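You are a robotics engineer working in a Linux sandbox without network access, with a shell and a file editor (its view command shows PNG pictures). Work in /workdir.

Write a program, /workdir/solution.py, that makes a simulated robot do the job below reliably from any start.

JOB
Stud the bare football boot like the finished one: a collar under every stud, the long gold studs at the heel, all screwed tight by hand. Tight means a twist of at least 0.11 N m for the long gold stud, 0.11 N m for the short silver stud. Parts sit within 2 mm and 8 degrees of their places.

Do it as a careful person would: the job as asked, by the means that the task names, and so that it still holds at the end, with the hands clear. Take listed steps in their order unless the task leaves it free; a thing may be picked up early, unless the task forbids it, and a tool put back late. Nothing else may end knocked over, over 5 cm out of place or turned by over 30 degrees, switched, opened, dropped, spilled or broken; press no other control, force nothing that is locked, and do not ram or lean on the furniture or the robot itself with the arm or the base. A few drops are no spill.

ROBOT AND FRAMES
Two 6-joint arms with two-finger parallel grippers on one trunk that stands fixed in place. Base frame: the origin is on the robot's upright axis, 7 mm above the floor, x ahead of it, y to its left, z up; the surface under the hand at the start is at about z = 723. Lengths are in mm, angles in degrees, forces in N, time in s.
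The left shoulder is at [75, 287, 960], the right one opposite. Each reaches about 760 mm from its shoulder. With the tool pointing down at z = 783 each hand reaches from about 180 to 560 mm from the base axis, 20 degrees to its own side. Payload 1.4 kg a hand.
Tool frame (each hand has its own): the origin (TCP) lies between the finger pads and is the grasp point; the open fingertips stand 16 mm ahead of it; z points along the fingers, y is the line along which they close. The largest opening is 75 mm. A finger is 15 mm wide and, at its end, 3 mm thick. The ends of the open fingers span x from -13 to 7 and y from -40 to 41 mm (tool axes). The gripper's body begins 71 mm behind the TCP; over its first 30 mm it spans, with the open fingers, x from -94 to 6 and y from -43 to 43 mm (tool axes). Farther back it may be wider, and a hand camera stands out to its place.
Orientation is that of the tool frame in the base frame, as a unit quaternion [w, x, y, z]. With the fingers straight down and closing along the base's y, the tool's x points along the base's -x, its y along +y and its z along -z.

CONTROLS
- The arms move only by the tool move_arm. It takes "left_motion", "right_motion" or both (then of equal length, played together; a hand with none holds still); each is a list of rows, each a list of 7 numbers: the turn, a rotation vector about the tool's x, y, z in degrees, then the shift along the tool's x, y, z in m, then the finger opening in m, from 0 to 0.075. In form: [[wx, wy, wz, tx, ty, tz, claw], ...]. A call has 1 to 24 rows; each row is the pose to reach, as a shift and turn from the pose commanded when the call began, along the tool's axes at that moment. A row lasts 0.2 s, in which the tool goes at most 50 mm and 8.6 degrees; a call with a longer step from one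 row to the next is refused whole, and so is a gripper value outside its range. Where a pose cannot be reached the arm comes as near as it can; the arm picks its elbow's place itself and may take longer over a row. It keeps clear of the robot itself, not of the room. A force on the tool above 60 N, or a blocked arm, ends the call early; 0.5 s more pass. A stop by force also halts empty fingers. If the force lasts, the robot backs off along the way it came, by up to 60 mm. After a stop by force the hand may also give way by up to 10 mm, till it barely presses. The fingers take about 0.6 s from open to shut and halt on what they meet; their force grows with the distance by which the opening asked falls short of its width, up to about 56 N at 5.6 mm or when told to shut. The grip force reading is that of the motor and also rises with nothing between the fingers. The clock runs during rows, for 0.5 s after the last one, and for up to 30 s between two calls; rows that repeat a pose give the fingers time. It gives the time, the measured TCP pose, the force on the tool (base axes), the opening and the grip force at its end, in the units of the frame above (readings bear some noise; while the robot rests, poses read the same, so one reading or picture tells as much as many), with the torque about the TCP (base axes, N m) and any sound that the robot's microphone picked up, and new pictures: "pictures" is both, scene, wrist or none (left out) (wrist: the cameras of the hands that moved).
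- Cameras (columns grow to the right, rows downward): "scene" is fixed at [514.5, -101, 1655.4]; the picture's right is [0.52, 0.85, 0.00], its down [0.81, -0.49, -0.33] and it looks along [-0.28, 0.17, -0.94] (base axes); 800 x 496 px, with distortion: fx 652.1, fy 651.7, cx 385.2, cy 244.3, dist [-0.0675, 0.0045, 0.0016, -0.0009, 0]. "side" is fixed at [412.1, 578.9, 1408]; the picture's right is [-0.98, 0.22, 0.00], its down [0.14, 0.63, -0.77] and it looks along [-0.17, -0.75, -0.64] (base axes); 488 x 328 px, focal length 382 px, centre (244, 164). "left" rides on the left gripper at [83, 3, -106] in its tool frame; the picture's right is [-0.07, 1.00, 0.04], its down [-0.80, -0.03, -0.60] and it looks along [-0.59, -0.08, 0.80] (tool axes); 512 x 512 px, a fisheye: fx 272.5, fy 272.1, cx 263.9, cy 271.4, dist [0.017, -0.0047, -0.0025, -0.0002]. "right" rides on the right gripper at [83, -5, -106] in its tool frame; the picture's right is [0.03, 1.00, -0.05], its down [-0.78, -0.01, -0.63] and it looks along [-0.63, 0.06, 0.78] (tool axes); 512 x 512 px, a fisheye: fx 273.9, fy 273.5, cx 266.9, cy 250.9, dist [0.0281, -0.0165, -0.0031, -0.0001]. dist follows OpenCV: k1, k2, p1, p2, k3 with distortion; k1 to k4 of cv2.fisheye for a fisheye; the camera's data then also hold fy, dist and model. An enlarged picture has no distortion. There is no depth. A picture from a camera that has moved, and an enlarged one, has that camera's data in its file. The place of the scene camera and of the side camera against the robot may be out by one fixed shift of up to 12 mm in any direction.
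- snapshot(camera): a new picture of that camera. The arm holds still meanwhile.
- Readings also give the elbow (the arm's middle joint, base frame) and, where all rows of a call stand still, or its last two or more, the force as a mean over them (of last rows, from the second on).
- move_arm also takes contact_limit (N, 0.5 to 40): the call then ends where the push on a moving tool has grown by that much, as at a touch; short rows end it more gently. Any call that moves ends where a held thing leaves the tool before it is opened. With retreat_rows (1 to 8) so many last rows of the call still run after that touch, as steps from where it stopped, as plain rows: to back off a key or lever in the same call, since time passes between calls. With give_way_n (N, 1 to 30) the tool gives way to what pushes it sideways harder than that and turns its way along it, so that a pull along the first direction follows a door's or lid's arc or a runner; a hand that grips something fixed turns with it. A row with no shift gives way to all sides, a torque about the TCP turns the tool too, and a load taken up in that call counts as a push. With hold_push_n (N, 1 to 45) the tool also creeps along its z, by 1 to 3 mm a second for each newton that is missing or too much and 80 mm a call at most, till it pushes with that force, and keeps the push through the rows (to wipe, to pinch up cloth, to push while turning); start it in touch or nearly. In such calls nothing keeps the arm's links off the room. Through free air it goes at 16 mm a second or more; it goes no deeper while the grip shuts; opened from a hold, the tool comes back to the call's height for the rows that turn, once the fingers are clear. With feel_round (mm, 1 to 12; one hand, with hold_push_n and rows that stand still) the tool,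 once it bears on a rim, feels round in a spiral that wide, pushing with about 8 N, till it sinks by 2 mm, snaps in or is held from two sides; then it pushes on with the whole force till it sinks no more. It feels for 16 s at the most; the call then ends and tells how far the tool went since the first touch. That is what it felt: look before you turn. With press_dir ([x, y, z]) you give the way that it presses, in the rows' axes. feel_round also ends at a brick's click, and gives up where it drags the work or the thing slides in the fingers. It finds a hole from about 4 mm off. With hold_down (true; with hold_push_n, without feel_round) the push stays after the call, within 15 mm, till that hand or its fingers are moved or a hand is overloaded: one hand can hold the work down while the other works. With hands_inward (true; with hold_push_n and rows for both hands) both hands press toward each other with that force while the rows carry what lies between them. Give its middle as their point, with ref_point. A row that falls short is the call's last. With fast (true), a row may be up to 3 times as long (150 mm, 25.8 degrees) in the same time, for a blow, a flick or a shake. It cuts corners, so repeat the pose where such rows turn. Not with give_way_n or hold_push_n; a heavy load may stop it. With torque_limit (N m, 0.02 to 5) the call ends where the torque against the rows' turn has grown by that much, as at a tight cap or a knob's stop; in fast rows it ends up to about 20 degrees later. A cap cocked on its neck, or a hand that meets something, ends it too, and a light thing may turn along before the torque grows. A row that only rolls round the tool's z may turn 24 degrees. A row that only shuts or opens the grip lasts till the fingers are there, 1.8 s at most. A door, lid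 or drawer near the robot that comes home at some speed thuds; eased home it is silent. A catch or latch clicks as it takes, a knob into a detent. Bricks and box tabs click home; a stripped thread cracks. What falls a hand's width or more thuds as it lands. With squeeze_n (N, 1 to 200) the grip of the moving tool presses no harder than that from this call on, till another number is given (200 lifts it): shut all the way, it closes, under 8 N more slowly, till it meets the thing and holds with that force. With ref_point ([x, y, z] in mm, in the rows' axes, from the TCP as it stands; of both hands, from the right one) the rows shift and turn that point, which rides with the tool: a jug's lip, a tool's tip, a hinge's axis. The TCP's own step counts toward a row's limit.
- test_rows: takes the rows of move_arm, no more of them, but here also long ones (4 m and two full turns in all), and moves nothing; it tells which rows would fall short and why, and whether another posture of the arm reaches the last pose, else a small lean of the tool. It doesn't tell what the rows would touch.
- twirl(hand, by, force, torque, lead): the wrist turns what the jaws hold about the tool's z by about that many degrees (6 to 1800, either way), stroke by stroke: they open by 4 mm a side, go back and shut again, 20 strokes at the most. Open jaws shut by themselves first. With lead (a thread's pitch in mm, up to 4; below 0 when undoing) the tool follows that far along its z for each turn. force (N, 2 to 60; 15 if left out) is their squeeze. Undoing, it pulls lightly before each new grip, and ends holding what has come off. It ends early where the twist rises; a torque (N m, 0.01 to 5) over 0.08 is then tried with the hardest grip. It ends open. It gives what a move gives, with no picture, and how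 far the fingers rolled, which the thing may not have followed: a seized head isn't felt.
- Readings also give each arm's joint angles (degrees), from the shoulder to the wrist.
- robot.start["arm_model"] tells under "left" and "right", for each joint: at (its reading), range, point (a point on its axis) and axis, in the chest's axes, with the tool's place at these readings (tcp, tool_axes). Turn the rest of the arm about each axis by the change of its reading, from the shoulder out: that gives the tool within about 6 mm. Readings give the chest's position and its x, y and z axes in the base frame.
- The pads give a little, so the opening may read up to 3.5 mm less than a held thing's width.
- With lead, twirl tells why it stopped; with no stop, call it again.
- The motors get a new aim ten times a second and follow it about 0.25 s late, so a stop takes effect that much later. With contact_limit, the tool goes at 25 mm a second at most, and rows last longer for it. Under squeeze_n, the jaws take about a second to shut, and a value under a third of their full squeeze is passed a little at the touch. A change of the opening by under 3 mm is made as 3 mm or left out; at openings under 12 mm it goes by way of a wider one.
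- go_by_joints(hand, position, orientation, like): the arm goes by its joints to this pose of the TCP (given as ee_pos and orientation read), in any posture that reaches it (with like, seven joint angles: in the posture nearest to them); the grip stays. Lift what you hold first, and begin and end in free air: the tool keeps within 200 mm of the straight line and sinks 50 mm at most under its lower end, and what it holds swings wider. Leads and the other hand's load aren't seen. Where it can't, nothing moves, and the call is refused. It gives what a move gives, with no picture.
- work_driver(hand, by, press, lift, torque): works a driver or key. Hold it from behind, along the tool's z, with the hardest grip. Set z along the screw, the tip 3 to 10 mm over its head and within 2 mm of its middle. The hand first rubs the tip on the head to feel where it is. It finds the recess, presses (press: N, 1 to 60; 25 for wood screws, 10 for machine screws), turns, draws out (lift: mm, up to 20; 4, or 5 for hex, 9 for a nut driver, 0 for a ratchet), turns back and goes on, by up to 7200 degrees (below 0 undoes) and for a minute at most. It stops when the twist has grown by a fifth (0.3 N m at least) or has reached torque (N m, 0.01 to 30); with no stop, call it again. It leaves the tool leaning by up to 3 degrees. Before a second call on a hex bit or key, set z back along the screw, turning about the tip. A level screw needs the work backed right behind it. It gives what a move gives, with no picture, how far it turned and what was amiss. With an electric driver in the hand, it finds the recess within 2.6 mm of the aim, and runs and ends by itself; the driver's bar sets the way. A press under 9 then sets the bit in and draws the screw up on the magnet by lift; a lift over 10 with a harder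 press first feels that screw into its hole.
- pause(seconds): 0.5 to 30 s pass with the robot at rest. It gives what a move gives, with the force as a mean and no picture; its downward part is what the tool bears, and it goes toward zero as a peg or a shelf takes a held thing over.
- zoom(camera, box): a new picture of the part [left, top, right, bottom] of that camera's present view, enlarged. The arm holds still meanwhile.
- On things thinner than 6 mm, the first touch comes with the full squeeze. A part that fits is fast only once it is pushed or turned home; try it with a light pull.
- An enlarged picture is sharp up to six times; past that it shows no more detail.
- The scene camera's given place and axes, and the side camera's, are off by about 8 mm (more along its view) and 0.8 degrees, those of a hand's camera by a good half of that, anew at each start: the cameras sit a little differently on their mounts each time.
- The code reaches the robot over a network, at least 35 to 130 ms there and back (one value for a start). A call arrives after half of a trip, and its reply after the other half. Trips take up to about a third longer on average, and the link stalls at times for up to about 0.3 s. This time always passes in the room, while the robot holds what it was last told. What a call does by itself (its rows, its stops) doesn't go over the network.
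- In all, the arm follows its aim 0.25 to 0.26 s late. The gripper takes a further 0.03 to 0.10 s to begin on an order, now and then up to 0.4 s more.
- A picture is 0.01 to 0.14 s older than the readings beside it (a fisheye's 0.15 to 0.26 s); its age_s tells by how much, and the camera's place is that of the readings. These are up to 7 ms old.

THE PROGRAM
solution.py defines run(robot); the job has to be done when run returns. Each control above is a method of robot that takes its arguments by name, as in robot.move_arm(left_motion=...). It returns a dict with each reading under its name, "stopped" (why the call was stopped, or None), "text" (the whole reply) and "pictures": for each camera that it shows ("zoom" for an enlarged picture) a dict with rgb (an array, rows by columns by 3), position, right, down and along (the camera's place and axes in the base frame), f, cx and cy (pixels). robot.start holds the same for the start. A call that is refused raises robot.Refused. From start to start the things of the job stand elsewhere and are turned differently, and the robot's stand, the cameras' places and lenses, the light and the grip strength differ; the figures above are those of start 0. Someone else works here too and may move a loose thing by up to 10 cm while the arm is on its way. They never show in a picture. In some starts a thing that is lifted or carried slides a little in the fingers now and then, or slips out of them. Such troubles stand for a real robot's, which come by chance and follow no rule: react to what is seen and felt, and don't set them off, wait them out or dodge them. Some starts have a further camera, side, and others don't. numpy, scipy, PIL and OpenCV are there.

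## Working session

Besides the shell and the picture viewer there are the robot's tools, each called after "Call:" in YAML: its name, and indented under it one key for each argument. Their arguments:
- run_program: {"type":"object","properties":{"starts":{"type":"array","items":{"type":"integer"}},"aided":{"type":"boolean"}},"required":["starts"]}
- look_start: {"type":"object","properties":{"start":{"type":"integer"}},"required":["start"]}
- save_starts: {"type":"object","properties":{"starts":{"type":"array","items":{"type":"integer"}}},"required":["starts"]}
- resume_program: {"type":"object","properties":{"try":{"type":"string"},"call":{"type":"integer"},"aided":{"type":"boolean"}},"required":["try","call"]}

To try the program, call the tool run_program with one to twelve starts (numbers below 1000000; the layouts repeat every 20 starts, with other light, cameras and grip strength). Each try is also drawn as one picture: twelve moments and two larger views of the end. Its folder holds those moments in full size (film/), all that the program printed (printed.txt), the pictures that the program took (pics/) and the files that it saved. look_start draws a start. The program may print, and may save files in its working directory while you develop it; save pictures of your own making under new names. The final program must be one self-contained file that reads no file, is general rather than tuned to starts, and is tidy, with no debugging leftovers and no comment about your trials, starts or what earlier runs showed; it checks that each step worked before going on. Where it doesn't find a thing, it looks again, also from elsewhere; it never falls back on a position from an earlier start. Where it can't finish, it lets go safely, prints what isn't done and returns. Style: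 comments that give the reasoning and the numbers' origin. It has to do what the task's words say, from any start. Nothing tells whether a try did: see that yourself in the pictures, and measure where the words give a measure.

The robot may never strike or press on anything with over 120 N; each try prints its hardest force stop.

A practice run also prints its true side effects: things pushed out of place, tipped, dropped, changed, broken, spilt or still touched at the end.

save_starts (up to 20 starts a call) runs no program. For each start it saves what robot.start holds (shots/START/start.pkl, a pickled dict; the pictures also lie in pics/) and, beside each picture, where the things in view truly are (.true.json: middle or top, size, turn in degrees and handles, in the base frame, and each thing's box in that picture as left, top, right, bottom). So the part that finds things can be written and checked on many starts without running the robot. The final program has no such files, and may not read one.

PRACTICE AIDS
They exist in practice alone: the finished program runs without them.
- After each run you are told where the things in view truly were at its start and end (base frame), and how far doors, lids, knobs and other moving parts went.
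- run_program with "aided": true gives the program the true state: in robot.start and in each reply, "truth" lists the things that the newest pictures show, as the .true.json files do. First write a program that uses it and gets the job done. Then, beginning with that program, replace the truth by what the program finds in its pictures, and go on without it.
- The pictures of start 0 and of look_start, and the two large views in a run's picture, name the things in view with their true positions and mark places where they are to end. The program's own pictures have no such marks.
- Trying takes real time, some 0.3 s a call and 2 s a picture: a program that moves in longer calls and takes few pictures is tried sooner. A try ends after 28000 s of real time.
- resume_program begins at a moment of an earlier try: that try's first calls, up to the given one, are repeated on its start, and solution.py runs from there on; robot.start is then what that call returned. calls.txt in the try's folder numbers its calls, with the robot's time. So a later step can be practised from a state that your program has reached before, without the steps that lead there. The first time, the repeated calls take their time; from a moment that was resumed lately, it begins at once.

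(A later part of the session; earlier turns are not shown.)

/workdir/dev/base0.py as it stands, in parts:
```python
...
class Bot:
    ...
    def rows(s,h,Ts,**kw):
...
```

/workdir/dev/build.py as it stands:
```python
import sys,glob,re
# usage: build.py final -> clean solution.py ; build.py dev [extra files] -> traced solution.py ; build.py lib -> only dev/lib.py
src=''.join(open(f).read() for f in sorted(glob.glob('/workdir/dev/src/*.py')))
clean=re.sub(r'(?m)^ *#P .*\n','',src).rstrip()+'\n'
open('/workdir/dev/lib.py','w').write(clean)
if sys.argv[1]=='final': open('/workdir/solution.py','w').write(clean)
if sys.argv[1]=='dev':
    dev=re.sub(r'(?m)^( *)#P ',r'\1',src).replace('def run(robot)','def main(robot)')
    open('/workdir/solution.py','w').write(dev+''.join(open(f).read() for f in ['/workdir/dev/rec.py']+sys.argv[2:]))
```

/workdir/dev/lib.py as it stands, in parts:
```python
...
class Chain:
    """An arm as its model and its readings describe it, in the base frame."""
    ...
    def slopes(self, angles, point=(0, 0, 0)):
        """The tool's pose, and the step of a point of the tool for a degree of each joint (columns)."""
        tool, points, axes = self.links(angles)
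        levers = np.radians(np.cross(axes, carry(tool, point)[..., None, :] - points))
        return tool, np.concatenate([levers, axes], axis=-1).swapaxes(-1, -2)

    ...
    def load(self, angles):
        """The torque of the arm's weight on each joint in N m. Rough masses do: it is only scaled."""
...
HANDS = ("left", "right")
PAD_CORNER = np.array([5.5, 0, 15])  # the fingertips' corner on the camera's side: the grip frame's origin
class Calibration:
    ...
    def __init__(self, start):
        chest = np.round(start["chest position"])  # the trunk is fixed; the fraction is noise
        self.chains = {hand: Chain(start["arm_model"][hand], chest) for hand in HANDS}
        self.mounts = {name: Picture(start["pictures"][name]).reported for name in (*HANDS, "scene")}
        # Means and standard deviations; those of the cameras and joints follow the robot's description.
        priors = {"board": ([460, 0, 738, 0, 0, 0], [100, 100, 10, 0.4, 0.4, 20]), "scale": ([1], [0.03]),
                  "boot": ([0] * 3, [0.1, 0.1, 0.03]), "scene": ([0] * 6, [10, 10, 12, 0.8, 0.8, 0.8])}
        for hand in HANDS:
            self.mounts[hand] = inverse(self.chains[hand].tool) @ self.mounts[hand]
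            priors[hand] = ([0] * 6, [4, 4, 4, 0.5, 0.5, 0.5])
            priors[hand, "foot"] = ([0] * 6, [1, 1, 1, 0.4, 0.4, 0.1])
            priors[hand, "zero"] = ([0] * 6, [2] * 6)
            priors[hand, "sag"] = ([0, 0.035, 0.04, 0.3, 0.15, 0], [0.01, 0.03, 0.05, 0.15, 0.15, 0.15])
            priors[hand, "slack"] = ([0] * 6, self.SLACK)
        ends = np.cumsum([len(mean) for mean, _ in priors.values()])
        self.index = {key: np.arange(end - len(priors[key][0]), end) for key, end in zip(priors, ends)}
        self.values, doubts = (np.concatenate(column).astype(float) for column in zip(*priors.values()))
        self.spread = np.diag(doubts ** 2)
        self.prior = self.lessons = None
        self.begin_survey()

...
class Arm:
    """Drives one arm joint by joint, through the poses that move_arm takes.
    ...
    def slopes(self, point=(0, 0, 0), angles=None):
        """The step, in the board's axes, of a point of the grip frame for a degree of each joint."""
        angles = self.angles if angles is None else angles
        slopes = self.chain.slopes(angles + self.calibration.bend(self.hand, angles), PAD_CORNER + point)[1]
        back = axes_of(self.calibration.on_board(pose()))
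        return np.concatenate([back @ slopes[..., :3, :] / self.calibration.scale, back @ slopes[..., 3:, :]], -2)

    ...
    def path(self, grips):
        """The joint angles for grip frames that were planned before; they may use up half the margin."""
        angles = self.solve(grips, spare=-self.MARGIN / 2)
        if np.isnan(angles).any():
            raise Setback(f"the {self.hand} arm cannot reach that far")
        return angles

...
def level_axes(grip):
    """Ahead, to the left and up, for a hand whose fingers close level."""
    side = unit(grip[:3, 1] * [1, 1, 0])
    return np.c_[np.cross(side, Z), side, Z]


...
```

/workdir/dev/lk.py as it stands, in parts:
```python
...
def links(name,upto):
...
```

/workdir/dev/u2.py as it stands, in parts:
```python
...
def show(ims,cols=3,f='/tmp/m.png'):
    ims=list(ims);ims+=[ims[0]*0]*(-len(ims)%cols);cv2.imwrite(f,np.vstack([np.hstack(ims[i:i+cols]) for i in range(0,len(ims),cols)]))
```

```bash
cd /workdir && cat dev/src/80_plans.py; cat dev/lk.py; cat dev/rec.py; cat dev/sub.py; cat dev/stop.py; cat dev/tr; ls runs | tail -30
```

```text
# ---------------------------------------------------------------------------------------------
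# Planning. The sole is too high and too far off for a hand that points straight down, so the
# hand leans, and holds parts with the corner of its pads. Its "hold" is the tilt that it has
# while the part is upright. A stud that lies is taken from its head's side with the fingers
# swung back, which gives a hold of 90 degrees more than the tilt.
# ---------------------------------------------------------------------------------------------

BITE = 3.1  # the pads' corner reaches past the waist, to 0.9 mm short of what the part is set on
SEAT = COLLAR.top - SINK  # how high over its socket a tight stud's hexagon lies
TURNING_HEIGHT = SEAT + 4.2  # the pads' corner then has half the hexagon, and keeps off the collar
PAD_WIDTH = 13.5
OPEN = 30  # leaves 6 mm beside a collar, and as much between a finger and the next socket's
HOLDS = {0: (42, 36, 48, 52, 30, 56), 90: (58, 54, 63, 68, 72)}  # for each stance, the best first

Grasp = namedtuple("Grasp", "cost arm part grip gap direct")


def stance(part):
    """0 for a part that is upright, 90 for one that lies and 180 for one that is upside down."""
    return 90 * round(np.degrees(np.arccos(np.clip(part.axis[2], -1, 1))) / 90)


def hold_of(held):
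    return np.degrees(np.arctan2(-held.axis[0], -held.axis[2]))


def as_held(part, grip):
    """The part in the grip frame, once the pads have centred and squared it."""
    ahead = level_axes(grip)[:, 0]
    axis = np.copysign(1, part.axis @ ahead) * ahead if stance(part) == 90 else part.axis
    axis = unit(axis @ axes_of(grip) * [1, 0, 1])
    held = Thing(part.shape, pose(np.c_[Y, np.cross(axis, Y), axis]))
    return Thing(part.shape, shift(carry(inverse(grip), part.waist) * [1, 0, 1] - held.waist) @ held.frame)


def grips_on(part, yaws, tilts):
    """Grip frames that have a resting part's waist well inside the pads."""
    lying = stance(part) == 90
    # How far the fingertips reach down past the waist: beside a part that lies, nearly to the floor.
    depth = (HEX_FLATS / 2 - 0.5 if lying else BITE) + (2 if lying and part.shape is COLLAR else 0)
    rise, slope = depth if lying else 1, np.tan(np.radians(np.maximum(tilts, 1)))
    back = np.where(tilts < 0, BITE + 0.4, (np.minimum(rise / slope, PAD_WIDTH) - rise * slope) / 2)
    up = PAD_WIDTH * np.sin(np.radians(np.maximum(-tilts, 0))) - depth
    return pose(attitude(yaws, tilts), part.waist - back[:, None] * (about(Z, yaws) @ X) + np.outer(up, Z))


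def swing(bench, arm, socket, grip):
    """The longest run of poses, 10 degrees apart and clockwise, that a grip frame can take round a
    socket. It is given as heading along X, with the socket for its origin."""
    centre = bench.sockets[socket]
    grips = pose(about(Z, bench.heading(arm, centre) + np.arange(130, -131, -10)), centre) @ grip
    ignoring = [bench.held, bench.fitted.get((socket, STUDS[socket]))]
    free = bench.space(arm, OPEN, ignoring).access(grips, spare=1) > 0
    runs = np.split(np.arange(len(free)), np.nonzero(np.diff(free))[0] + 1)
    return grips[max((run for run in runs if free[run[0]]), key=len, default=[])]


def stretch(bench, socket, grips, count):
    """So many grip frames from the middle of a run, beginning where no other stud blocks the camera's view."""
    studs = [part.waist for (at, shape), part in bench.fitted.items() if at != socket and shape is not COLLAR]
    studs = carry(inverse(grips[:len(grips) - count + 1]), np.reshape(studs, (-1, 3)))
    blocked = ((np.abs(studs[..., 1]) < HEX_CORNERS) & (studs[..., 2] < 0) & (norm(studs) < 140)).any(1)
    first = (100 * blocked + np.abs(np.arange(len(blocked)) - (len(blocked) - 1) / 2)).argmin()
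    return grips[first:first + count]


def set_on(shape, point=(0, 0, 0)):
    """A part as it stands on a socket at that point, before any turn."""
    return Thing(shape, shift(point + (0 if shape is COLLAR else BUSH.top + THREAD_LENGTH) * Z))


def can_set(bench, arm, socket, shape, hold):
    """Whether the arm can set a part on the socket with that hold; a stud it must also turn by 60 degrees."""
    grip = pose(attitude(0, hold), set_on(shape).waist - BITE * Z)
    return len(swing(bench, arm, socket, grip)) >= (4 if shape is COLLAR else 8)


def best_grasp(bench, arm, part, holds, like=None):
    """The arm's best way to take a part, or None. It is direct if it gives one of the holds."""
    lying = stance(part) == 90
    tilts = [*np.subtract(HOLDS[90], 90), 0, 8, 15, 30, 44] if lying else [*HOLDS[0], 15, 0]
    # Hard by the rack, the hand may have to move ahead or aside till the part is only just inside its pads.
    offsets = ([0, -2, 2, -4, 4, -7, 7], [0, -2, 2]) if lying else ([0], [0])
    turns, tilts, ahead, aside = grid(np.arange(0, 360, 10), tilts, *offsets)
    yaws = turns + lying * yaw_of(part.axis)
    sides = about(Z, yaws) @ Y
    grips = shift(ahead[:, None] * np.cross(sides, Z) + aside[:, None] * sides) @ grips_on(part, yaws, tilts)
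    across, _, inward = -carry(inverse(grips) @ part.frame, np.outer([4, part.shape.top - 4], Z)).T
    inside = (ahead == 0) | (np.min([across, inward, PAD_WIDTH - across], 0) > 1.8).any(0)
    direct = (np.isin(tilts + stance(part), holds) & (turns * lying == 0) & (ahead == 0) & (aside == 0)
              & (abs(part.axis[2]) * lying < 0.1))
    makeshift = (100 + 25 * lying * np.abs(np.sin(np.radians(turns))) + np.abs(tilts - (10 if lying else 44)) / 3
                 + 2 * np.abs(ahead) + np.abs(aside))
    cost = np.where(direct, np.abs(tilts + stance(part) - HOLDS[90 * lying][0]), np.where(inside, makeshift, np.inf))
    cost += np.abs((yaws + 180 - bench.heading(arm, part.waist)) % 360 - 180) / 20
    for miss in bench.misses:
        cost += 40 * (norm(step_between(miss, grips)) < 15)
    if like is not None:
        cost -= 8 * (norm(step_between(like, grips)[:, 3:]) < 6)
    # The fingers open by 7 mm a side more than the part is wide, or by less where it is cramped.
    gaps = np.array([21, 25, 29, 33, 41])
    spare = gaps[:, None] / 2 - np.abs(sides @ (part.corners - part.waist).T - aside[:, None]).max(1)
    costs = cost + np.interp(spare, [1.8, 3.2, 7, 10], [30, 12, 0, 0], np.inf, np.inf)
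    best = Grasp(np.inf, *[None] * 5)
    for low, high in itertools.pairwise((-np.inf, 10, 50, 108, 120, 135, 150, 170, np.inf)):
        for gap, cost in zip(gaps, costs):
            tried = np.nonzero((cost >= low) & (cost < min(high, best.cost)))[0]
            for k, room in zip(tried, bench.space(arm, gap, [part]).access(grips[tried]) if len(tried) else []):
                total = cost[k] + 6 * max(2.8 - room, 0)
                if room and total < best.cost:
                    best = Grasp(total, arm, part, grips[k], gap, direct[k])
    return best if best.arm else None


def choose_grasp(bench, arms, parts, socket, like=None):
    """The best way to take one of the parts, or None. Changing arms is only worth it for a direct grasp."""
    found = []
    for rank, arm in enumerate(arms):
        holds = [hold for pose_ in {stance(part) for part in parts} for hold in HOLDS.get(pose_, ())
                 if can_set(bench, arm, socket, parts[0].shape, hold)]
        grasps = [best_grasp(bench, arm, part, holds, like) for part in parts]
        found += [(grasp.cost + 50 * rank, grasp) for grasp in grasps if grasp]
        if any(cost < 50 for cost, _ in found):
            break
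    return min(found, key=lambda pair: pair[0])[1] if found else None


def clear_spots(bench):
    """Places on the board and the table, 25 mm from any edge and 40 mm from any other part."""
    xs, ys = grid(np.arange(-175, -20, 28.0), np.arange(-380, 221, 40.0))
    spots = np.c_[xs, ys, np.full(len(xs), -1.0)]
    beyond = np.abs(spots[:, :2]) - BOARD[3:5] - BOARD[6]
    spots[:, 2] = np.where(beyond.max(1) > 0, TABLE_Z, 0)
    others = np.array([*PEGS, *(part.waist for part in bench.loose)])
    return spots[(np.abs(beyond.max(1)) > 20) & (distances(spots, RACK[None])[:, 0] > 20)
                 & (norm(spots[:, None] - others).min(1) > 40)]


def resting_place(bench, socket):
    """The grip frame at which to put the held part down, if possible so that a direct grasp can follow."""
    arm, held = bench.working, bench.held
    # A stud would topple if it were stood on its thread. The last 20 degrees a part may drop by itself.
    wanted = (hold_of(held) - np.array([0, 90, -90] if held.shape is COLLAR else [90, -90]) + 180) % 360 - 180
    tilts = np.clip(wanted, -38, 44)  # beyond these, the gripper's body or its camera meets the floor
    tilt = tilts[np.maximum(np.abs(tilts - wanted), 20).argmin()]
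    part = Thing(held.shape, pose(attitude(0, tilt)) @ held.frame)
    height = 0.5 - min(part.corners[:, 2].min(), PAD_WIDTH * np.sin(np.radians(min(tilt, 0))))
    spots = clear_spots(bench)
    index, yaws = grid(np.arange(len(spots)), np.arange(0, 360, 20))
    moves = pose(about(Z, yaws), spots[index] + height * Z)
    moves = moves[bench.space(arm, arm.gap + 14, [held]).access(moves @ pose(attitude(0, tilt))) > 2.4]
    if not len(moves):
        raise Setback(f"there is no place to put the {held.shape.name} down")
    merit = np.zeros(len(moves))
    for taker in (arm, bench.other(arm)):
        holds = [hold for hold in HOLDS[stance(part)] if can_set(bench, taker, socket, held.shape, hold)]
        for rank, hold in enumerate(holds):
            grip = grips_on(part, np.array([yaw_of(part.axis) * stance(part) / 90]), np.array([hold - stance(part)]))
            space = bench.space(taker, OPEN + 8, [held])  # with room for the part to land a little off
            merit = np.maximum(merit, (space.access(moves @ grip, spare=6) > 2.4) * (1000 - 100 * rank))
            if merit.any():
                break
        if merit.any():
            break
    #P P('  resting', hold_of(held), tilt, len(moves), (merit > 0).sum(), taker.hand, holds)
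    merit -= norm(place_of(moves) - place_of(arm.grip)) + 200 * (moves[:, 0, 3] < -160)  # not by the table's edge
    return moves[merit.argmax()] @ pose(attitude(0, tilt))


def best_stroke(bench, arm, socket):
    """The grip frames of the widest stroke round a stud, with the socket for their origin; None if there
    is none. Its flats come round every 60 degrees, and the closing pads make up for 10 that are missing."""
    runs = [swing(bench, arm, socket, pose(attitude(0, hold), TURNING_HEIGHT * Z)) for hold in (42, 48, 36, 54, 60)]
    grips = max(runs, key=lambda run: min(len(run) // 6, 3))
    counts = [count for count in (6, 7, 12, 13, 18, 19) if count <= len(grips)]
    return shift(-bench.sockets[socket]) @ stretch(bench, socket, grips, counts[-1]) if counts else None


# replays a run; per call: motor angles, aims, sides; per look: link angles from a free fit of the picture
from replay import *
def links(name,upto):
    d='/workdir/runs/'+name;g={};exec(compile(open(d+'/solution.py').read(),'sol','exec'),g);F=Fake(d,upto);M={};Lk={};A=g['Arm'];C=g['Calibration']
    rd,sd,lm=A.read,A.send,C.learn_marks
    def read(a,r): rd(a,r);M[F.k]=dict(hand=a.hand,motor=a.angles+a.PLAY*a.sides,sides=a.sides.copy(),aims=getattr(a,'_aims',None),gap=a.width)
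    def send(a,aims): a._aims=np.array(aims);sd(a,aims);a._aims=None
    def learn_marks(c,name,angles,picture,points,pixels,errors,*r):
        if name!='scene' and picture.model=='fisheye' and c.lessons is None:
            pts=points
            if r: pts=np.where(np.c_[r[0]],carry(inverse(c.boot()),points),points)
            Lk[F.k]=dict(hand=name,angles=angles,points=pts,pixels=pixels,errors=errors,values=c.values.copy(),pic=picture)
        lm(c,name,angles,picture,points,pixels,errors,*r);g['CAL']=c
    A.read,A.send,C.learn_marks=read,send,learn_marks;g['print']=lambda *a:None
    try: g['run'](F)
    except Exception as e: pass
    c=g['CAL'];v=c.values.copy()
    for h in HANDS: v[c.index[h,'slack']]=0
    for k,l in Lk.items():
        p=l.pop('pic');f=lambda rows:((p.pixels(l['points'],c.camera(l['hand'],rows,v))-l['pixels'])/l['errors'][:,None]).reshape(len(rows),-1)
        l['link'],S=refine(f,l['angles'],np.eye(6)*.5**2);l['sd']=np.sqrt(S.diagonal());l['chi']=np.abs(f(l['link'][None])).mean()
    pickle.dump((M,Lk),open(d+'/links.pkl','wb'))
if __name__=='__main__':
    from multiprocessing import Pool
    Pool(2).starmap(links,[(n,int(sys.argv[1])) for n in sys.argv[2:]],1)
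import pickle, traceback
np.set_printoptions(precision=2,suppress=True,linewidth=170)
class Rec:
    def __init__(s,r): s.r=r;s.start=r.start;s.Refused=r.Refused;s.log=[];s.n=0;s.keep('start',{},r.start)
    def keep(s,name,kw,o):
        d=dict(o);d['pictures']={k:{a:b for a,b in p.items() if a!='rgb'} for k,p in (o.get('pictures') or {}).items()}
        s.log.append((name,kw,d,s.n));s.n+=bool(d['pictures'])
    def __getattr__(s,name):
        def f(**kw):
            try: o=getattr(s.r,name)(**kw)
            except s.Refused as e: s.log.append((name,kw,str(e),s.n));raise
            s.keep(name,kw,o);return o
        return f
    def save(s):
        if not vars(s.r).get('fake',0): pickle.dump(s.log,open('log.pkl','wb'));open('trace.txt','w').write('\n'.join(TRACE)+'\n')
TRACE=[];TW=[];MAXSET=7
def LIMIT(n):
    if n>=MAXSET: raise RuntimeError('too many setbacks')
def P(*a):
    t='[%d] '%(len(REC.log)-1)+' '.join('%.2f'%x if isinstance(x,(float,np.floating)) else str(x) for x in a);TRACE.append(t)
    if vars(REC.r).get('fake',0)>1: print(t)
def run(robot):
    global REC
    REC=Rec(robot)
    try: main(REC)
    except Exception:
        if vars(robot).get('fake',0): raise
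        e=traceback.format_exc();print(e[-40:] if 'too many' in e else e[-600:])
    finally: REC.save()
def sub(f,a,b):
    f='/workdir/dev/'+(f if '/' in f or not f[0].isdigit() else 'src/'+[n for n in __import__('os').listdir('/workdir/dev/src') if n.startswith(f)][0])
    s=open(f).read();assert s.count(a)==1,(f,s.count(a),a);open(f,'w').write(s.replace(a,b))
def cut(f,a,b,new):
    import glob;f=glob.glob(f'/workdir/dev/src/{f}*')[0];s=open(f).read();assert s.count(a)==1,a;i=s.index(a);j=s.index(b,i) if b else len(s);open(f,'w').write(s[:i]+new+s[j:])
_P=P
def P(*a):
    _P(*a)
    if len(REC.log)>330 or (a[0]=='STEP' and a[2]!='collar'): raise RuntimeError('too many')
#!/bin/bash
# dev/tr RUN from to [grep-v pattern]
awk -v a=$2 -v b=$3 '{n=substr($1,2)+0; if(n>=a&&n<=b)print}' /workdir/runs/$1/trace.txt | grep -Ev "${4:-^$}" | sed -E 's/ +/ /g; s/\[ /[/g; s/ \]/]/g; s/([ [-])0\./\1./g' | cut -c1-170
013_start18
013_start3
013_start4
013_start6
014_start2
015_start2
016_start2
017_start2
018_start20
018_start21
018_start22
018_start23
018_start24
018_start25
018_start26
018_start27
018_start28
018_start29
018_start30
018_start31
019_start32
019_start34
019_start35
019_start37
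020_start32
020_start34
020_start35
021_start32
021_start35
022_start35
```

```bash
cd /workdir && cat /tmp/a9.py; cat dev/py; cat dev/replay.py | head -60; ls runs/*/links.pkl; python3 -c "import matplotlib; print(matplotlib.__version__)"
```

```text
import pickle,numpy as np,sys,cv2
ims=[]
for n,a,b in (('020_start32',152,196),('019_start35',70,180),('020_start34',180,240)):
    M,L=pickle.load(open(f'/workdir/runs/{n}/links.pkl','rb'));row=[]
    for j in (0,4):
        im=np.full((300,640,3),255,np.uint8);ks=[k for k in M if a-2<=k<=b];m0=np.median([M[k]['motor'][j] for k in ks]);sc=250 if j==0 else 120
        pt=lambda k,v:(int((k-a+2)*630/(b-a+2)),int(150-(v-m0)*sc))
        for y in np.arange(-1.2,1.3,.2): cv2.line(im,pt(a-2,m0+y),pt(b,m0+y),(230,230,230))
        lk=[k for k in L if a<=k<=b];mot=lambda k:M[max(x for x in M if x<=k)]['motor'][j];off=np.median([L[k]['link'][j]-mot(k) for k in lk])
        cv2.polylines(im,[np.int32([pt(k,M[k]['motor'][j]) for k in ks])],0,(0,0,0))
        for k in ks:
            if M[k]['aims'] is not None: cv2.circle(im,pt(k,M[k]['aims'][-1][j]),2,(255,150,0),-1)
        for k in lk: v=L[k]['link'][j]-off;cv2.circle(im,pt(k,v),4,(0,0,255),-1);cv2.line(im,pt(k,v-L[k]['sd'][j]),pt(k,v+L[k]['sd'][j]),(0,0,255))
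        cv2.putText(im,f'{n} j{j+1}',(4,14),0,.5,(0,0,0));row.append(im)
    ims.append(np.hstack(row))
cv2.imwrite('/tmp/m.png',np.vstack(ims))
#!/bin/bash
OMP_NUM_THREADS=1 OPENBLAS_NUM_THREADS=1 PYTHONPATH=/workdir/dev:/workdir:$PYTHONPATH exec python3 "$@"
from u2 import *
class End(Exception): pass
class Fake:
    class Refused(Exception): pass
    def __init__(s,d,upto=10**9,fake=1):
        s.d=d;s.log=pickle.load(open(d+'/log.pkl','rb'))[:upto+1];s.k=0;s.fake=fake;s.names=sorted({f.split('_')[0] for f in os.listdir(d+'/pics')},key=int);s.start=s.get(0)
    def get(s,k):
        name,kw,o,n=s.log[k]
        if isinstance(o,str): raise s.Refused(o)
        o=dict(o);o['pictures']={c:dict(p,rgb=cv2.imread(f'{s.d}/pics/{s.names[n]}_{c}.png')[:,:,::-1]) for c,p in o['pictures'].items()};return o
    def __getattr__(s,name):
        def f(**kw):
            s.k+=1
            if s.k>=len(s.log): raise End()
            if s.log[s.k][0]!=name: raise End(f'diverged at {s.k}: {name} vs {s.log[s.k][0]}')
            return s.get(s.k)
        return f
def replay(d,upto=10**9,fake=1,src=None):
    """runs the program on a recorded try; returns (globals, {function name: locals}) at the point where it stops"""
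    g={};exec(compile(open(src or (d+'/solution.py' if os.path.exists(d+'/solution.py') else '/workdir/solution.py')).read(),'sol','exec'),g);L={}
    try: g['run'](Fake(d,upto,fake))
    except Exception as e:
        if not isinstance(e,End): import traceback;traceback.print_exc()
        elif e.args: print(e)
        tb=e.__traceback__
        while tb: L[tb.tb_frame.f_code.co_name]=dict(tb.tb_frame.f_locals);tb=tb.tb_next
    return g,L
def picfile(d,k):
    F=Fake.cache.setdefault(d,None) or Fake(d);Fake.cache[d]=F
    while isinstance(F.log[k][2],str) or not F.log[k][2]['pictures']: k-=1
    return f"{d}/pics/{F.names[F.log[k][3]]}_{list(F.log[k][2]['pictures'])[0]}.png"
Fake.cache={}
def sheet(d,ks,cols=3,size=450,gamma=.75):
    ims=[]
    for k in ks:
        im=cv2.imread(picfile(d,k));f=size/max(im.shape);im=cv2.resize(im,None,fx=f,fy=f,interpolation=cv2.INTER_AREA);o=np.zeros((size,size,3),np.uint8);o[:im.shape[0],:im.shape[1]]=255*(im/255)**gamma
        cv2.putText(o,str(k),(4,16),0,.5,(0,255,255),1);ims.append(o)
    show(ims,cols)
if __name__=='__main__': sheet('/workdir/runs/'+sys.argv[1],[int(a) for a in sys.argv[4:]],int(sys.argv[2]),int(sys.argv[3]))
runs/018_start23/links.pkl
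runs/019_start35/links.pkl
runs/020_start32/links.pkl
runs/020_start34/links.pklTraceback (most recent call last):
  File "<string>", line 1, in <module>
    import matplotlib; print(matplotlib.__version__)
    ^^^^^^^^^^^^^^^^^
ModuleNotFoundError: No module named 'matplotlib'
```

```bash
cd /workdir && python3 dev/build.py lib && cat > /tmp/b1.py <<'E'
from u2 import *
import glob
from scipy.optimize import least_squares
ims=[]
for f in sorted(glob.glob('/workdir/runs/*/links.pkl')):
    d=os.path.dirname(f);M,L=pickle.load(open(f,'rb'));st=pickle.load(open(d+'/log.pkl','rb'))[0][2]
    ch=Chain(st['arm_model']['right'],np.round(st['chest position']))
    ks=[k for k in sorted(M) if M[k]['hand']=='right'];mot=np.array([M[k]['motor'] for k in ks]);sides=np.array([M[k]['sides'] for k in ks])
    aim=[];a=mot[0]
    for k in ks:
        if M[k]['aims'] is not None:a=M[k]['aims'][-1]
        aim.append(a)
    aim=np.array(aim);lk=[k for k in sorted(L) if L[k]['hand']=='right' and len(L[k]['points'])>=4];ix=np.searchsorted(ks,lk)-1
    link=np.array([L[k]['link'] for k in lk])
    ok=(np.abs(np.diff(mot[ix],axis=0)).max(1)<3)&(np.diff(ix)>0)
    T,S=ch.slopes(mot[ix],PAD_CORNER);A=np.array([level_axes(t) for t in T]);S=(A.swapaxes(1,2)@S[:,:3])[1:][ok]
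    def err(model): return (S@(np.diff(link-model[ix],axis=0)[ok])[...,None])[...,0]
    def hyst(p):
        o=[mot[0]]
        for m in mot[1:]: o.append(np.clip(o[-1],m-abs(p),m+abs(p)))
        return np.array(o)
    print(d[-11:],ok.sum(),'raw',err(mot).std(0),'now',err(mot-Arm.PLAY*sides).std(0))
    for name,fn,n in (('sides',lambda p:mot-p*sides,6),('hyst',hyst,6),('tanh.1',lambda p:mot-p*np.tanh((aim-mot)/.1),6),('tanh.3',lambda p:mot-p*np.tanh((aim-mot)/.3),6),('lin',lambda p:mot-p*(aim-mot),6),('hyst+lin',lambda p:hyst(p[:6])-p[6:]*(aim-mot),12)):
        r=least_squares(lambda p:np.r_[err(fn(p)).ravel(),p*.3],np.full(n,.05),loss='soft_l1',f_scale=.2);print('  ',name,err(fn(r.x)).std(0).round(2),r.x.round(2))
E
timeout 500 dev/py /tmp/b1.py
```

```text
018_start23 27 raw [0.31 0.41 0.21] now [0.16 0.42 0.18]
   sides [0.13 0.38 0.15] [ 0.12  0.02  0.01  0.01  0.   -0.17]
   hyst [0.16 0.3  0.21] [0.06 0.05 0.01 0.02 0.03 0.01]
   tanh.1 [0.31 0.4  0.15] [-0.02  0.02  0.01  0.02 -0.01  0.03]
   tanh.3 [0.31 0.4  0.14] [-0.02  0.03  0.02  0.02 -0.02  0.04]
   lin [0.31 0.4  0.14] [-0.05  0.07  0.03  0.04 -0.05  0.05]
   hyst+lin [0.15 0.3  0.18] [ 0.06  0.03 -0.01  0.01  0.04  0.03  0.11  0.04  0.01  0.05  0.09  0.21]
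019_start35 42 raw [0.38 0.62 0.48] now [0.36 0.63 0.44]
   sides [0.34 0.62 0.37] [ 0.    0.02  0.01  0.01 -0.03 -0.19]
   hyst [0.31 0.22 0.38] [ 0.16  0.02  0.04  0.01  0.05 -0.  ]
   tanh.1 [0.36 0.59 0.4 ] [-0.06  0.02  0.    0.01  0.04 -0.02]
   tanh.3 [0.36 0.59 0.4 ] [-0.13  0.03  0.01  0.02 -0.02 -0.03]
   lin [0.35 0.59 0.39] [-0.36  0.05  0.03  0.05 -0.05 -0.12]
   hyst+lin [0.32 0.22 0.36] [ 0.16  0.01  0.02 -0.    0.04  0.   -0.06  0.04  0.01  0.03 -0.29  0.05]Traceback (most recent call last):
  File "/tmp/b1.py", line 16, in <module>
    T,S=ch.slopes(mot[ix],PAD_CORNER);A=np.array([level_axes(t) for t in T]);S=(A.swapaxes(1,2)@S[:,:3])[1:][ok]
                                                                                ~~~~~~~~~~^^^^^
numpy.exceptions.AxisError: axis1: axis 1 is out of bounds for array of dimension 1
```

```bash
cd /workdir && python3 - <<'E'
import pickle
for n in ('020_start32','020_start34','018_start23','019_start35'):
    M,L=pickle.load(open(f'runs/{n}/links.pkl','rb'));print(n,len(M),len(L),max(M),set(l['hand'] for l in L.values()))
E
(time timeout 560 dev/py dev/lk.py 500 019_start32 019_start34 019_start37 018_start20 018_start21 018_start22 018_start24 018_start25 018_start26 018_start27 018_start28 018_start29) 2>&1 | tail -4; ls runs/*/links.pkl | wc -l
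```

```text
020_start32 234 30 339 {'left'}
020_start34 139 30 322 {'right'}
018_start23 256 67 420 {'right'}
019_start35 266 55 419 {'right'}

real	9m20.014s
user	0m0.314s
sys	0m0.029s
13
```

```bash
cd /workdir && cat > /tmp/b1.py <<'E'
from u2 import *
import glob
from scipy.optimize import least_squares
for f in sorted(glob.glob('/workdir/runs/*/links.pkl')):
  d=os.path.dirname(f);M,L=pickle.load(open(f,'rb'));st=pickle.load(open(d+'/log.pkl','rb'))[0][2]
  for H in HANDS:
    ch=Chain(st['arm_model'][H],np.round(st['chest position']))
    lk=[k for k in sorted(L) if L[k]['hand']==H and len(L[k]['points'])>=4]
    if len(lk)<20: continue
    ks=[k for k in sorted(M) if M[k]['hand']==H];mot=np.array([M[k]['motor'] for k in ks]);sides=np.array([M[k]['sides'] for k in ks])
    ix=np.searchsorted(ks,lk)-1
    link=np.array([L[k]['link'] for k in lk])
    ok=(np.abs(np.diff(mot[ix],axis=0)).max(1)<4)&(np.diff(ix)>0)
    T,S=ch.slopes(mot[ix],PAD_CORNER);A=np.array([level_axes(t) for t in T]);S=(A.swapaxes(1,2)@S[:,:3])[1:][ok]
    def err(model): return (S@(np.diff(link-model[ix],axis=0)[ok])[...,None])[...,0]
    def hyst(p):
        o=[mot[0]]
        for m in mot[1:]: o.append(np.clip(o[-1],m-abs(p),m+abs(p)))
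        return np.array(o)
    rs=lambda e:(1.25*np.abs(e).mean(0)).round(2)
    r=min((least_squares(lambda p:np.r_[err(hyst(p)).ravel(),p*.3],np.r_[p0,np.full(5,.03)],loss='soft_l1',f_scale=.2) for p0 in (.05,.12,.2)),key=lambda r:r.cost)
    print(d[-11:],H[0],ok.sum(),'now',rs(err(mot-Arm.PLAY*sides)),'fit',rs(err(hyst(r.x))),abs(r.x).round(2),'lat by p1',[rs(err(hyst(np.array([p,.02,.02,.01,.04,.02]))))[1].item() for p in (.04,.07,.1,.13,.16,.2)])
E
timeout 500 dev/py /tmp/b1.py
```

```text
018_start20 r 28 now [0.18 0.39 0.22] fit [0.15 0.3  0.18] [0.08 0.04 0.01 0.   0.01 0.04] lat by p1 [0.36, 0.34, 0.33, 0.33, 0.34, 0.34]
018_start22 r 22 now [0.25 0.58 0.22] fit [0.23 0.42 0.24] [0.11 0.01 0.01 0.   0.   0.11] lat by p1 [0.55, 0.53, 0.51, 0.5, 0.5, 0.5]
018_start23 r 32 now [0.19 0.42 0.15] fit [0.16 0.23 0.19] [0.12 0.04 0.   0.02 0.04 0.01] lat by p1 [0.31, 0.28, 0.26, 0.24, 0.24, 0.24]
018_start24 r 10 now [0.18 0.77 0.22] fit [0.16 0.25 0.2 ] [0.12 0.03 0.   0.   0.03 0.02] lat by p1 [0.59, 0.44, 0.26, 0.25, 0.25, 0.25]
018_start25 r 26 now [0.21 0.3  0.32] fit [0.21 0.23 0.25] [0.03 0.04 0.01 0.01 0.   0.  ] lat by p1 [0.26, 0.25, 0.25, 0.25, 0.25, 0.25]
019_start32 l 39 now [0.19 0.82 0.29] fit [0.14 0.19 0.13] [0.17 0.04 0.03 0.03 0.05 0.03] lat by p1 [0.56, 0.39, 0.29, 0.24, 0.21, 0.2]
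019_start34 r 26 now [0.23 0.64 0.24] fit [0.14 0.11 0.18] [0.2  0.03 0.05 0.03 0.04 0.03] lat by p1 [0.5, 0.36, 0.3, 0.21, 0.13, 0.1]
019_start35 r 45 now [0.27 0.62 0.28] fit [0.25 0.25 0.29] [0.12 0.02 0.03 0.01 0.04 0.01] lat by p1 [0.44, 0.37, 0.28, 0.25, 0.25, 0.27]
019_start37 r 43 now [0.19 0.39 0.22] fit [0.18 0.19 0.17] [0.13 0.03 0.   0.01 0.03 0.01] lat by p1 [0.29, 0.25, 0.23, 0.19, 0.19, 0.19]
020_start32 l 16 now [0.18 0.83 0.22] fit [0.12 0.32 0.15] [0.12 0.02 0.   0.01 0.09 0.15] lat by p1 [0.82, 0.67, 0.45, 0.39, 0.38, 0.39]
020_start34 r 14 now [0.15 0.29 0.43] fit [0.11 0.25 0.11] [0.03 0.04 0.01 0.01 0.04 0.  ] lat by p1 [0.27, 0.27, 0.27, 0.27, 0.27, 0.27]
```

```bash
cd /workdir && cat > /tmp/b2.py <<'E'
from u2 import *
import glob
def calls():
  for f in sorted(glob.glob('/workdir/runs/*/links.pkl')):
    d=os.path.dirname(f);M,L=pickle.load(open(f,'rb'));st=pickle.load(open(d+'/log.pkl','rb'))[0][2]
    for H in HANDS:
        ks=[k for k in sorted(M) if M[k]['hand']==H]
        if len(ks)<100: continue
        yield d[-11:],Chain(st['arm_model'][H],np.round(st['chest position'])),[(b,M[a]['motor'],M[b]['motor'],M[b]['aims'],M[a]['aims']) for a,b in zip(ks,ks[1:]) if M[b]['aims'] is not None]
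if __name__=='__main__':
  for n,ch,C in calls():
    F=[c for c in C if len(c[3])>=5];out=n
    for j in range(6):
        G=[c for c in F if abs(c[2][j]-c[1][j])>1 and abs(c[3][-1][j]-c[3][-2][j])>.1]
        s=np.array([np.sign(c[3][-2][j]-c[3][-1][j]) for c in G]);lag=np.array([c[3][-2][j]-c[2][j] for c in G]);ld=np.array([ch.load(c[2])[j] for c in G]);l0=ld-ld.mean()
        A=np.c_[s,s*0+1];x=np.linalg.lstsq(A,lag,rcond=None)[0];e0=np.abs(A@x-lag).mean()
        if j in(1,2):
            A=np.c_[s,s*0+1,s*l0,l0];x=np.linalg.lstsq(A,lag,rcond=None)[0];out+=' | %.2f %+.2f (%+.3f %+.3f) e%.2f>%.2f'%(*x,e0,np.abs(A@x-lag).mean())
        else: out+=' | %.2f %+.2f e%.2f'%(*x,e0)
    print(out.replace('0.','.'))
  print(np.percentile([ch.load(c[2]) for c in C],[5,50,95],axis=0))
E
timeout 500 dev/py /tmp/b2.py
```

```text
018_start20 | .49 +.04 e.05 | 1.45 -.18 (+.087 -.020) e.22>.15 | .81 +.11 (+.075 +.016) e.27>.26 | 1.19 -.13 e.23 | 1.04 -.16 e.19 | 1.18 +.18 e.34
018_start22 | .37 +.01 e.09 | 1.14 -.09 (+.091 -.023) e.25>.14 | 1.03 -.17 (+.136 -.047) e.19>.17 | 1.23 -.09 e.21 | .69 -.00 e.12 | .54 -.01 e.13
018_start23 | .42 +.01 e.09 | 1.25 -.05 (+.105 -.024) e.22>.14 | 1.02 -.22 (+.118 +.041) e.21>.18 | 1.28 -.06 e.25 | .74 -.10 e.21 | .89 +.06 e.31
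018_start24 | .40 -.05 e.10 | 1.19 -.11 (+.100 +.003) e.25>.18 | 1.04 -.14 (-.019 +.096) e.28>.28 | .95 -.15 e.25 | 1.18 -.05 e.17 | .94 -.04 e.16
018_start25 | .45 +.08 e.08 | 1.32 +.00 (+.096 -.018) e.20>.15 | 1.06 -.25 (+.166 +.067) e.25>.20 | 1.19 -.00 e.28 | .89 -.03 e.17 | .91 +.09 e.25
018_start26 | .45 +.03 e.11 | 1.26 -.18 (+.079 -.036) e.24>.20 | 1.02 -.10 (+.113 +.104) e.35>.35 | .73 -.03 e.27 | 1.08 +.01 e.16 | 1.02 +.03 e.13
019_start32 | .38 +.05 e.10 | 1.19 -.04 (+.146 +.018) e.34>.18 | .95 -.43 (+.102 -.218) e.27>.25 | 1.16 +.08 e.26 | .75 -.00 e.16 | .72 +.01 e.13
019_start34 | .37 +.01 e.12 | 1.35 -.22 (+.081 -.020) e.25>.19 | .98 -.14 (+.154 +.072) e.29>.27 | 1.05 -.06 e.22 | .74 -.02 e.17 | .76 +.02 e.15
019_start35 | .42 -.06 e.11 | 1.38 -.10 (+.062 -.047) e.31>.21 | 1.09 -.19 (+.488 -.319) e.34>.33 | 1.17 -.02 e.21 | .81 +.05 e.27 | .74 +.05 e.17
019_start37 | .42 +.07 e.11 | 1.36 -.08 (+.069 -.025) e.20>.14 | .92 -.22 (+.173 +.063) e.29>.27 | 1.01 -.02 e.25 | .92 +.07 e.19 | .82 +.08 e.19
020_start32 | .44 -.08 e.13 | 1.33 -.11 (+.096 -.039) e.25>.17 | 1.01 -.04 (+.276 -.047) e.30>.23 | 1.25 -.22 e.29 | .71 -.01 e.17 | .87 -.01 e.12
020_start34 | .51 +.04 e.14 | 1.17 -.14 (+.113 +.001) e.31>.17 | 1.00 -.25 (+.061 -.068) e.24>.23 | 1.10 -.01 e.26 | .80 +.03 e.21 | .68 +.05 e.18
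[[ 0.    2.88  4.12  0.26 -0.06 -0.  ]
 [ 0.    9.29  6.16  1.27  0.   -0.  ]
 [ 0.   10.37  6.43  1.29  0.26  0.  ]]
```

```bash
cd /workdir && cat > /tmp/b3.py <<'E'
import sys;sys.path.insert(0,'/tmp')
from b2 import *
D=list(calls());rows={j:[] for j in range(6)};co={j:[] for j in range(6)}
for r,(n,ch,C) in enumerate(D):
    F=[c for c in C if len(c[3])>=5]
    for j in range(6):
        G=[c for c in F if abs(c[2][j]-c[1][j])>1 and abs(c[3][-1][j]-c[3][-2][j])>.1]
        s=np.array([np.sign(c[3][-2][j]-c[3][-1][j]) for c in G]);lag=np.array([c[3][-2][j]-c[2][j] for c in G]);ld=np.array([ch.load(c[2])[j] for c in G])
        A=np.c_[s,s*abs(ld),ld];co[j].append(np.linalg.lstsq(A,lag,rcond=1e-4)[0])
        k=[0,.09,.09,.4,.4,.4][j];A=np.c_[s,ld];x=np.linalg.lstsq(np.vstack([A,[0,3]]),np.r_[lag-s*k*abs(ld),0],rcond=1e-4)[0]
        for c in C:
            if len(c[3])==2 and abs(c[3][0][j]-c[3][1][j])>.05:
                sd=np.sign(c[3][0][j]-c[3][1][j]);l=ch.load(c[1])[j];fr=x[0]+k*abs(l)
                rows[j].append((r,sd,(c[3][0][j]-c[1][j]-x[1]*l)*sd,fr,(c[2][j]-c[1][j])*sd,((c[4][-1][j] if c[4] is not None else c[1][j])-c[1][j])*sd,(np.abs(c[3][0]-c[3][1])>.05).sum(),*(np.sign(c[3][0]-c[3][1])*(np.abs(c[3][0]-c[3][1])>.05)*sd)))
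ims=[]
for j in range(6):
    print(j,np.median(co[j],0).round(3),np.std(co[j],0).round(3));R=np.array(rows[j]);im=np.full((330,420,3),255,np.uint8)
    pt=lambda x,y:(int(x*160+20),int(300-y*200))
    for v in np.arange(0,2.6,.5): cv2.line(im,pt(v,0),pt(v,2),(220,220,220));cv2.line(im,pt(0,v),pt(3,v),(220,220,220))
    for q in R: cv2.circle(im,pt(q[2]-q[3],q[4]),2,(0,0,255) if q[1]>0 else (255,0,0),-1 if q[6]==1 else 1)
    cv2.putText(im,f'j{j+1} n={len(R)}',(30,14),0,.5,(0,0,0));ims.append(im)
    m=R[R[:,4]>.08];A=np.c_[m[:,2],m[:,3],np.ones(len(m)),m[:,1],m[:,5],np.delete(m[:,7:],j,1)];x=np.linalg.lstsq(A,m[:,4],rcond=None)[0];print('   amp,fr,1,side,pre,others',x.round(2),np.abs(A@x-m[:,4]).mean().round(3))
show(ims,3)
E
timeout 500 dev/py /tmp/b3.py
```

```text
0 [0.42 0.   0.  ] [0.04 0.   0.  ]
   amp,fr,1,side,pre,others [ 0.2   0.04  0.1   0.01 -0.01  0.    0.   -0.01  0.1   0.1 ] 0.0
1 [ 0.49  0.09 -0.01] [0.14 0.02 0.01]
   amp,fr,1,side,pre,others [ 0.29 -0.66  0.46  0.05  0.03 -0.    0.03  0.02 -0.02  0.  ] 0.113
2 [ 0.23  0.14 -0.03] [0.56 0.1  0.02]
   amp,fr,1,side,pre,others [ 0.38 -0.46  0.29 -0.13 -0.25  0.    0.19  0.    0.04 -0.02] 0.242
3 [ 0.64  0.46 -0.02] [0.17 0.13 0.06]
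   amp,fr,1,side,pre,others [ 0.29 -0.53  0.34  0.    0.03 -0.3  -0.01  0.11  0.03  0.01] 0.125
4 [ 0.7   0.89 -0.49] [0.14 3.35 3.1 ]
   amp,fr,1,side,pre,others [ 0.35 -0.43  0.1  -0.02 -0.06  0.18 -0.01 -0.02 -0.01 -0.06] 0.094
5 [ 0.79 46.36 -8.6 ] [ 0.16 64.12 68.18]
   amp,fr,1,side,pre,others [ 0.43 -0.19 -0.21 -0.01  0.08 -0.01 -0.01  0.01  0.01 -0.01] 0.076
```

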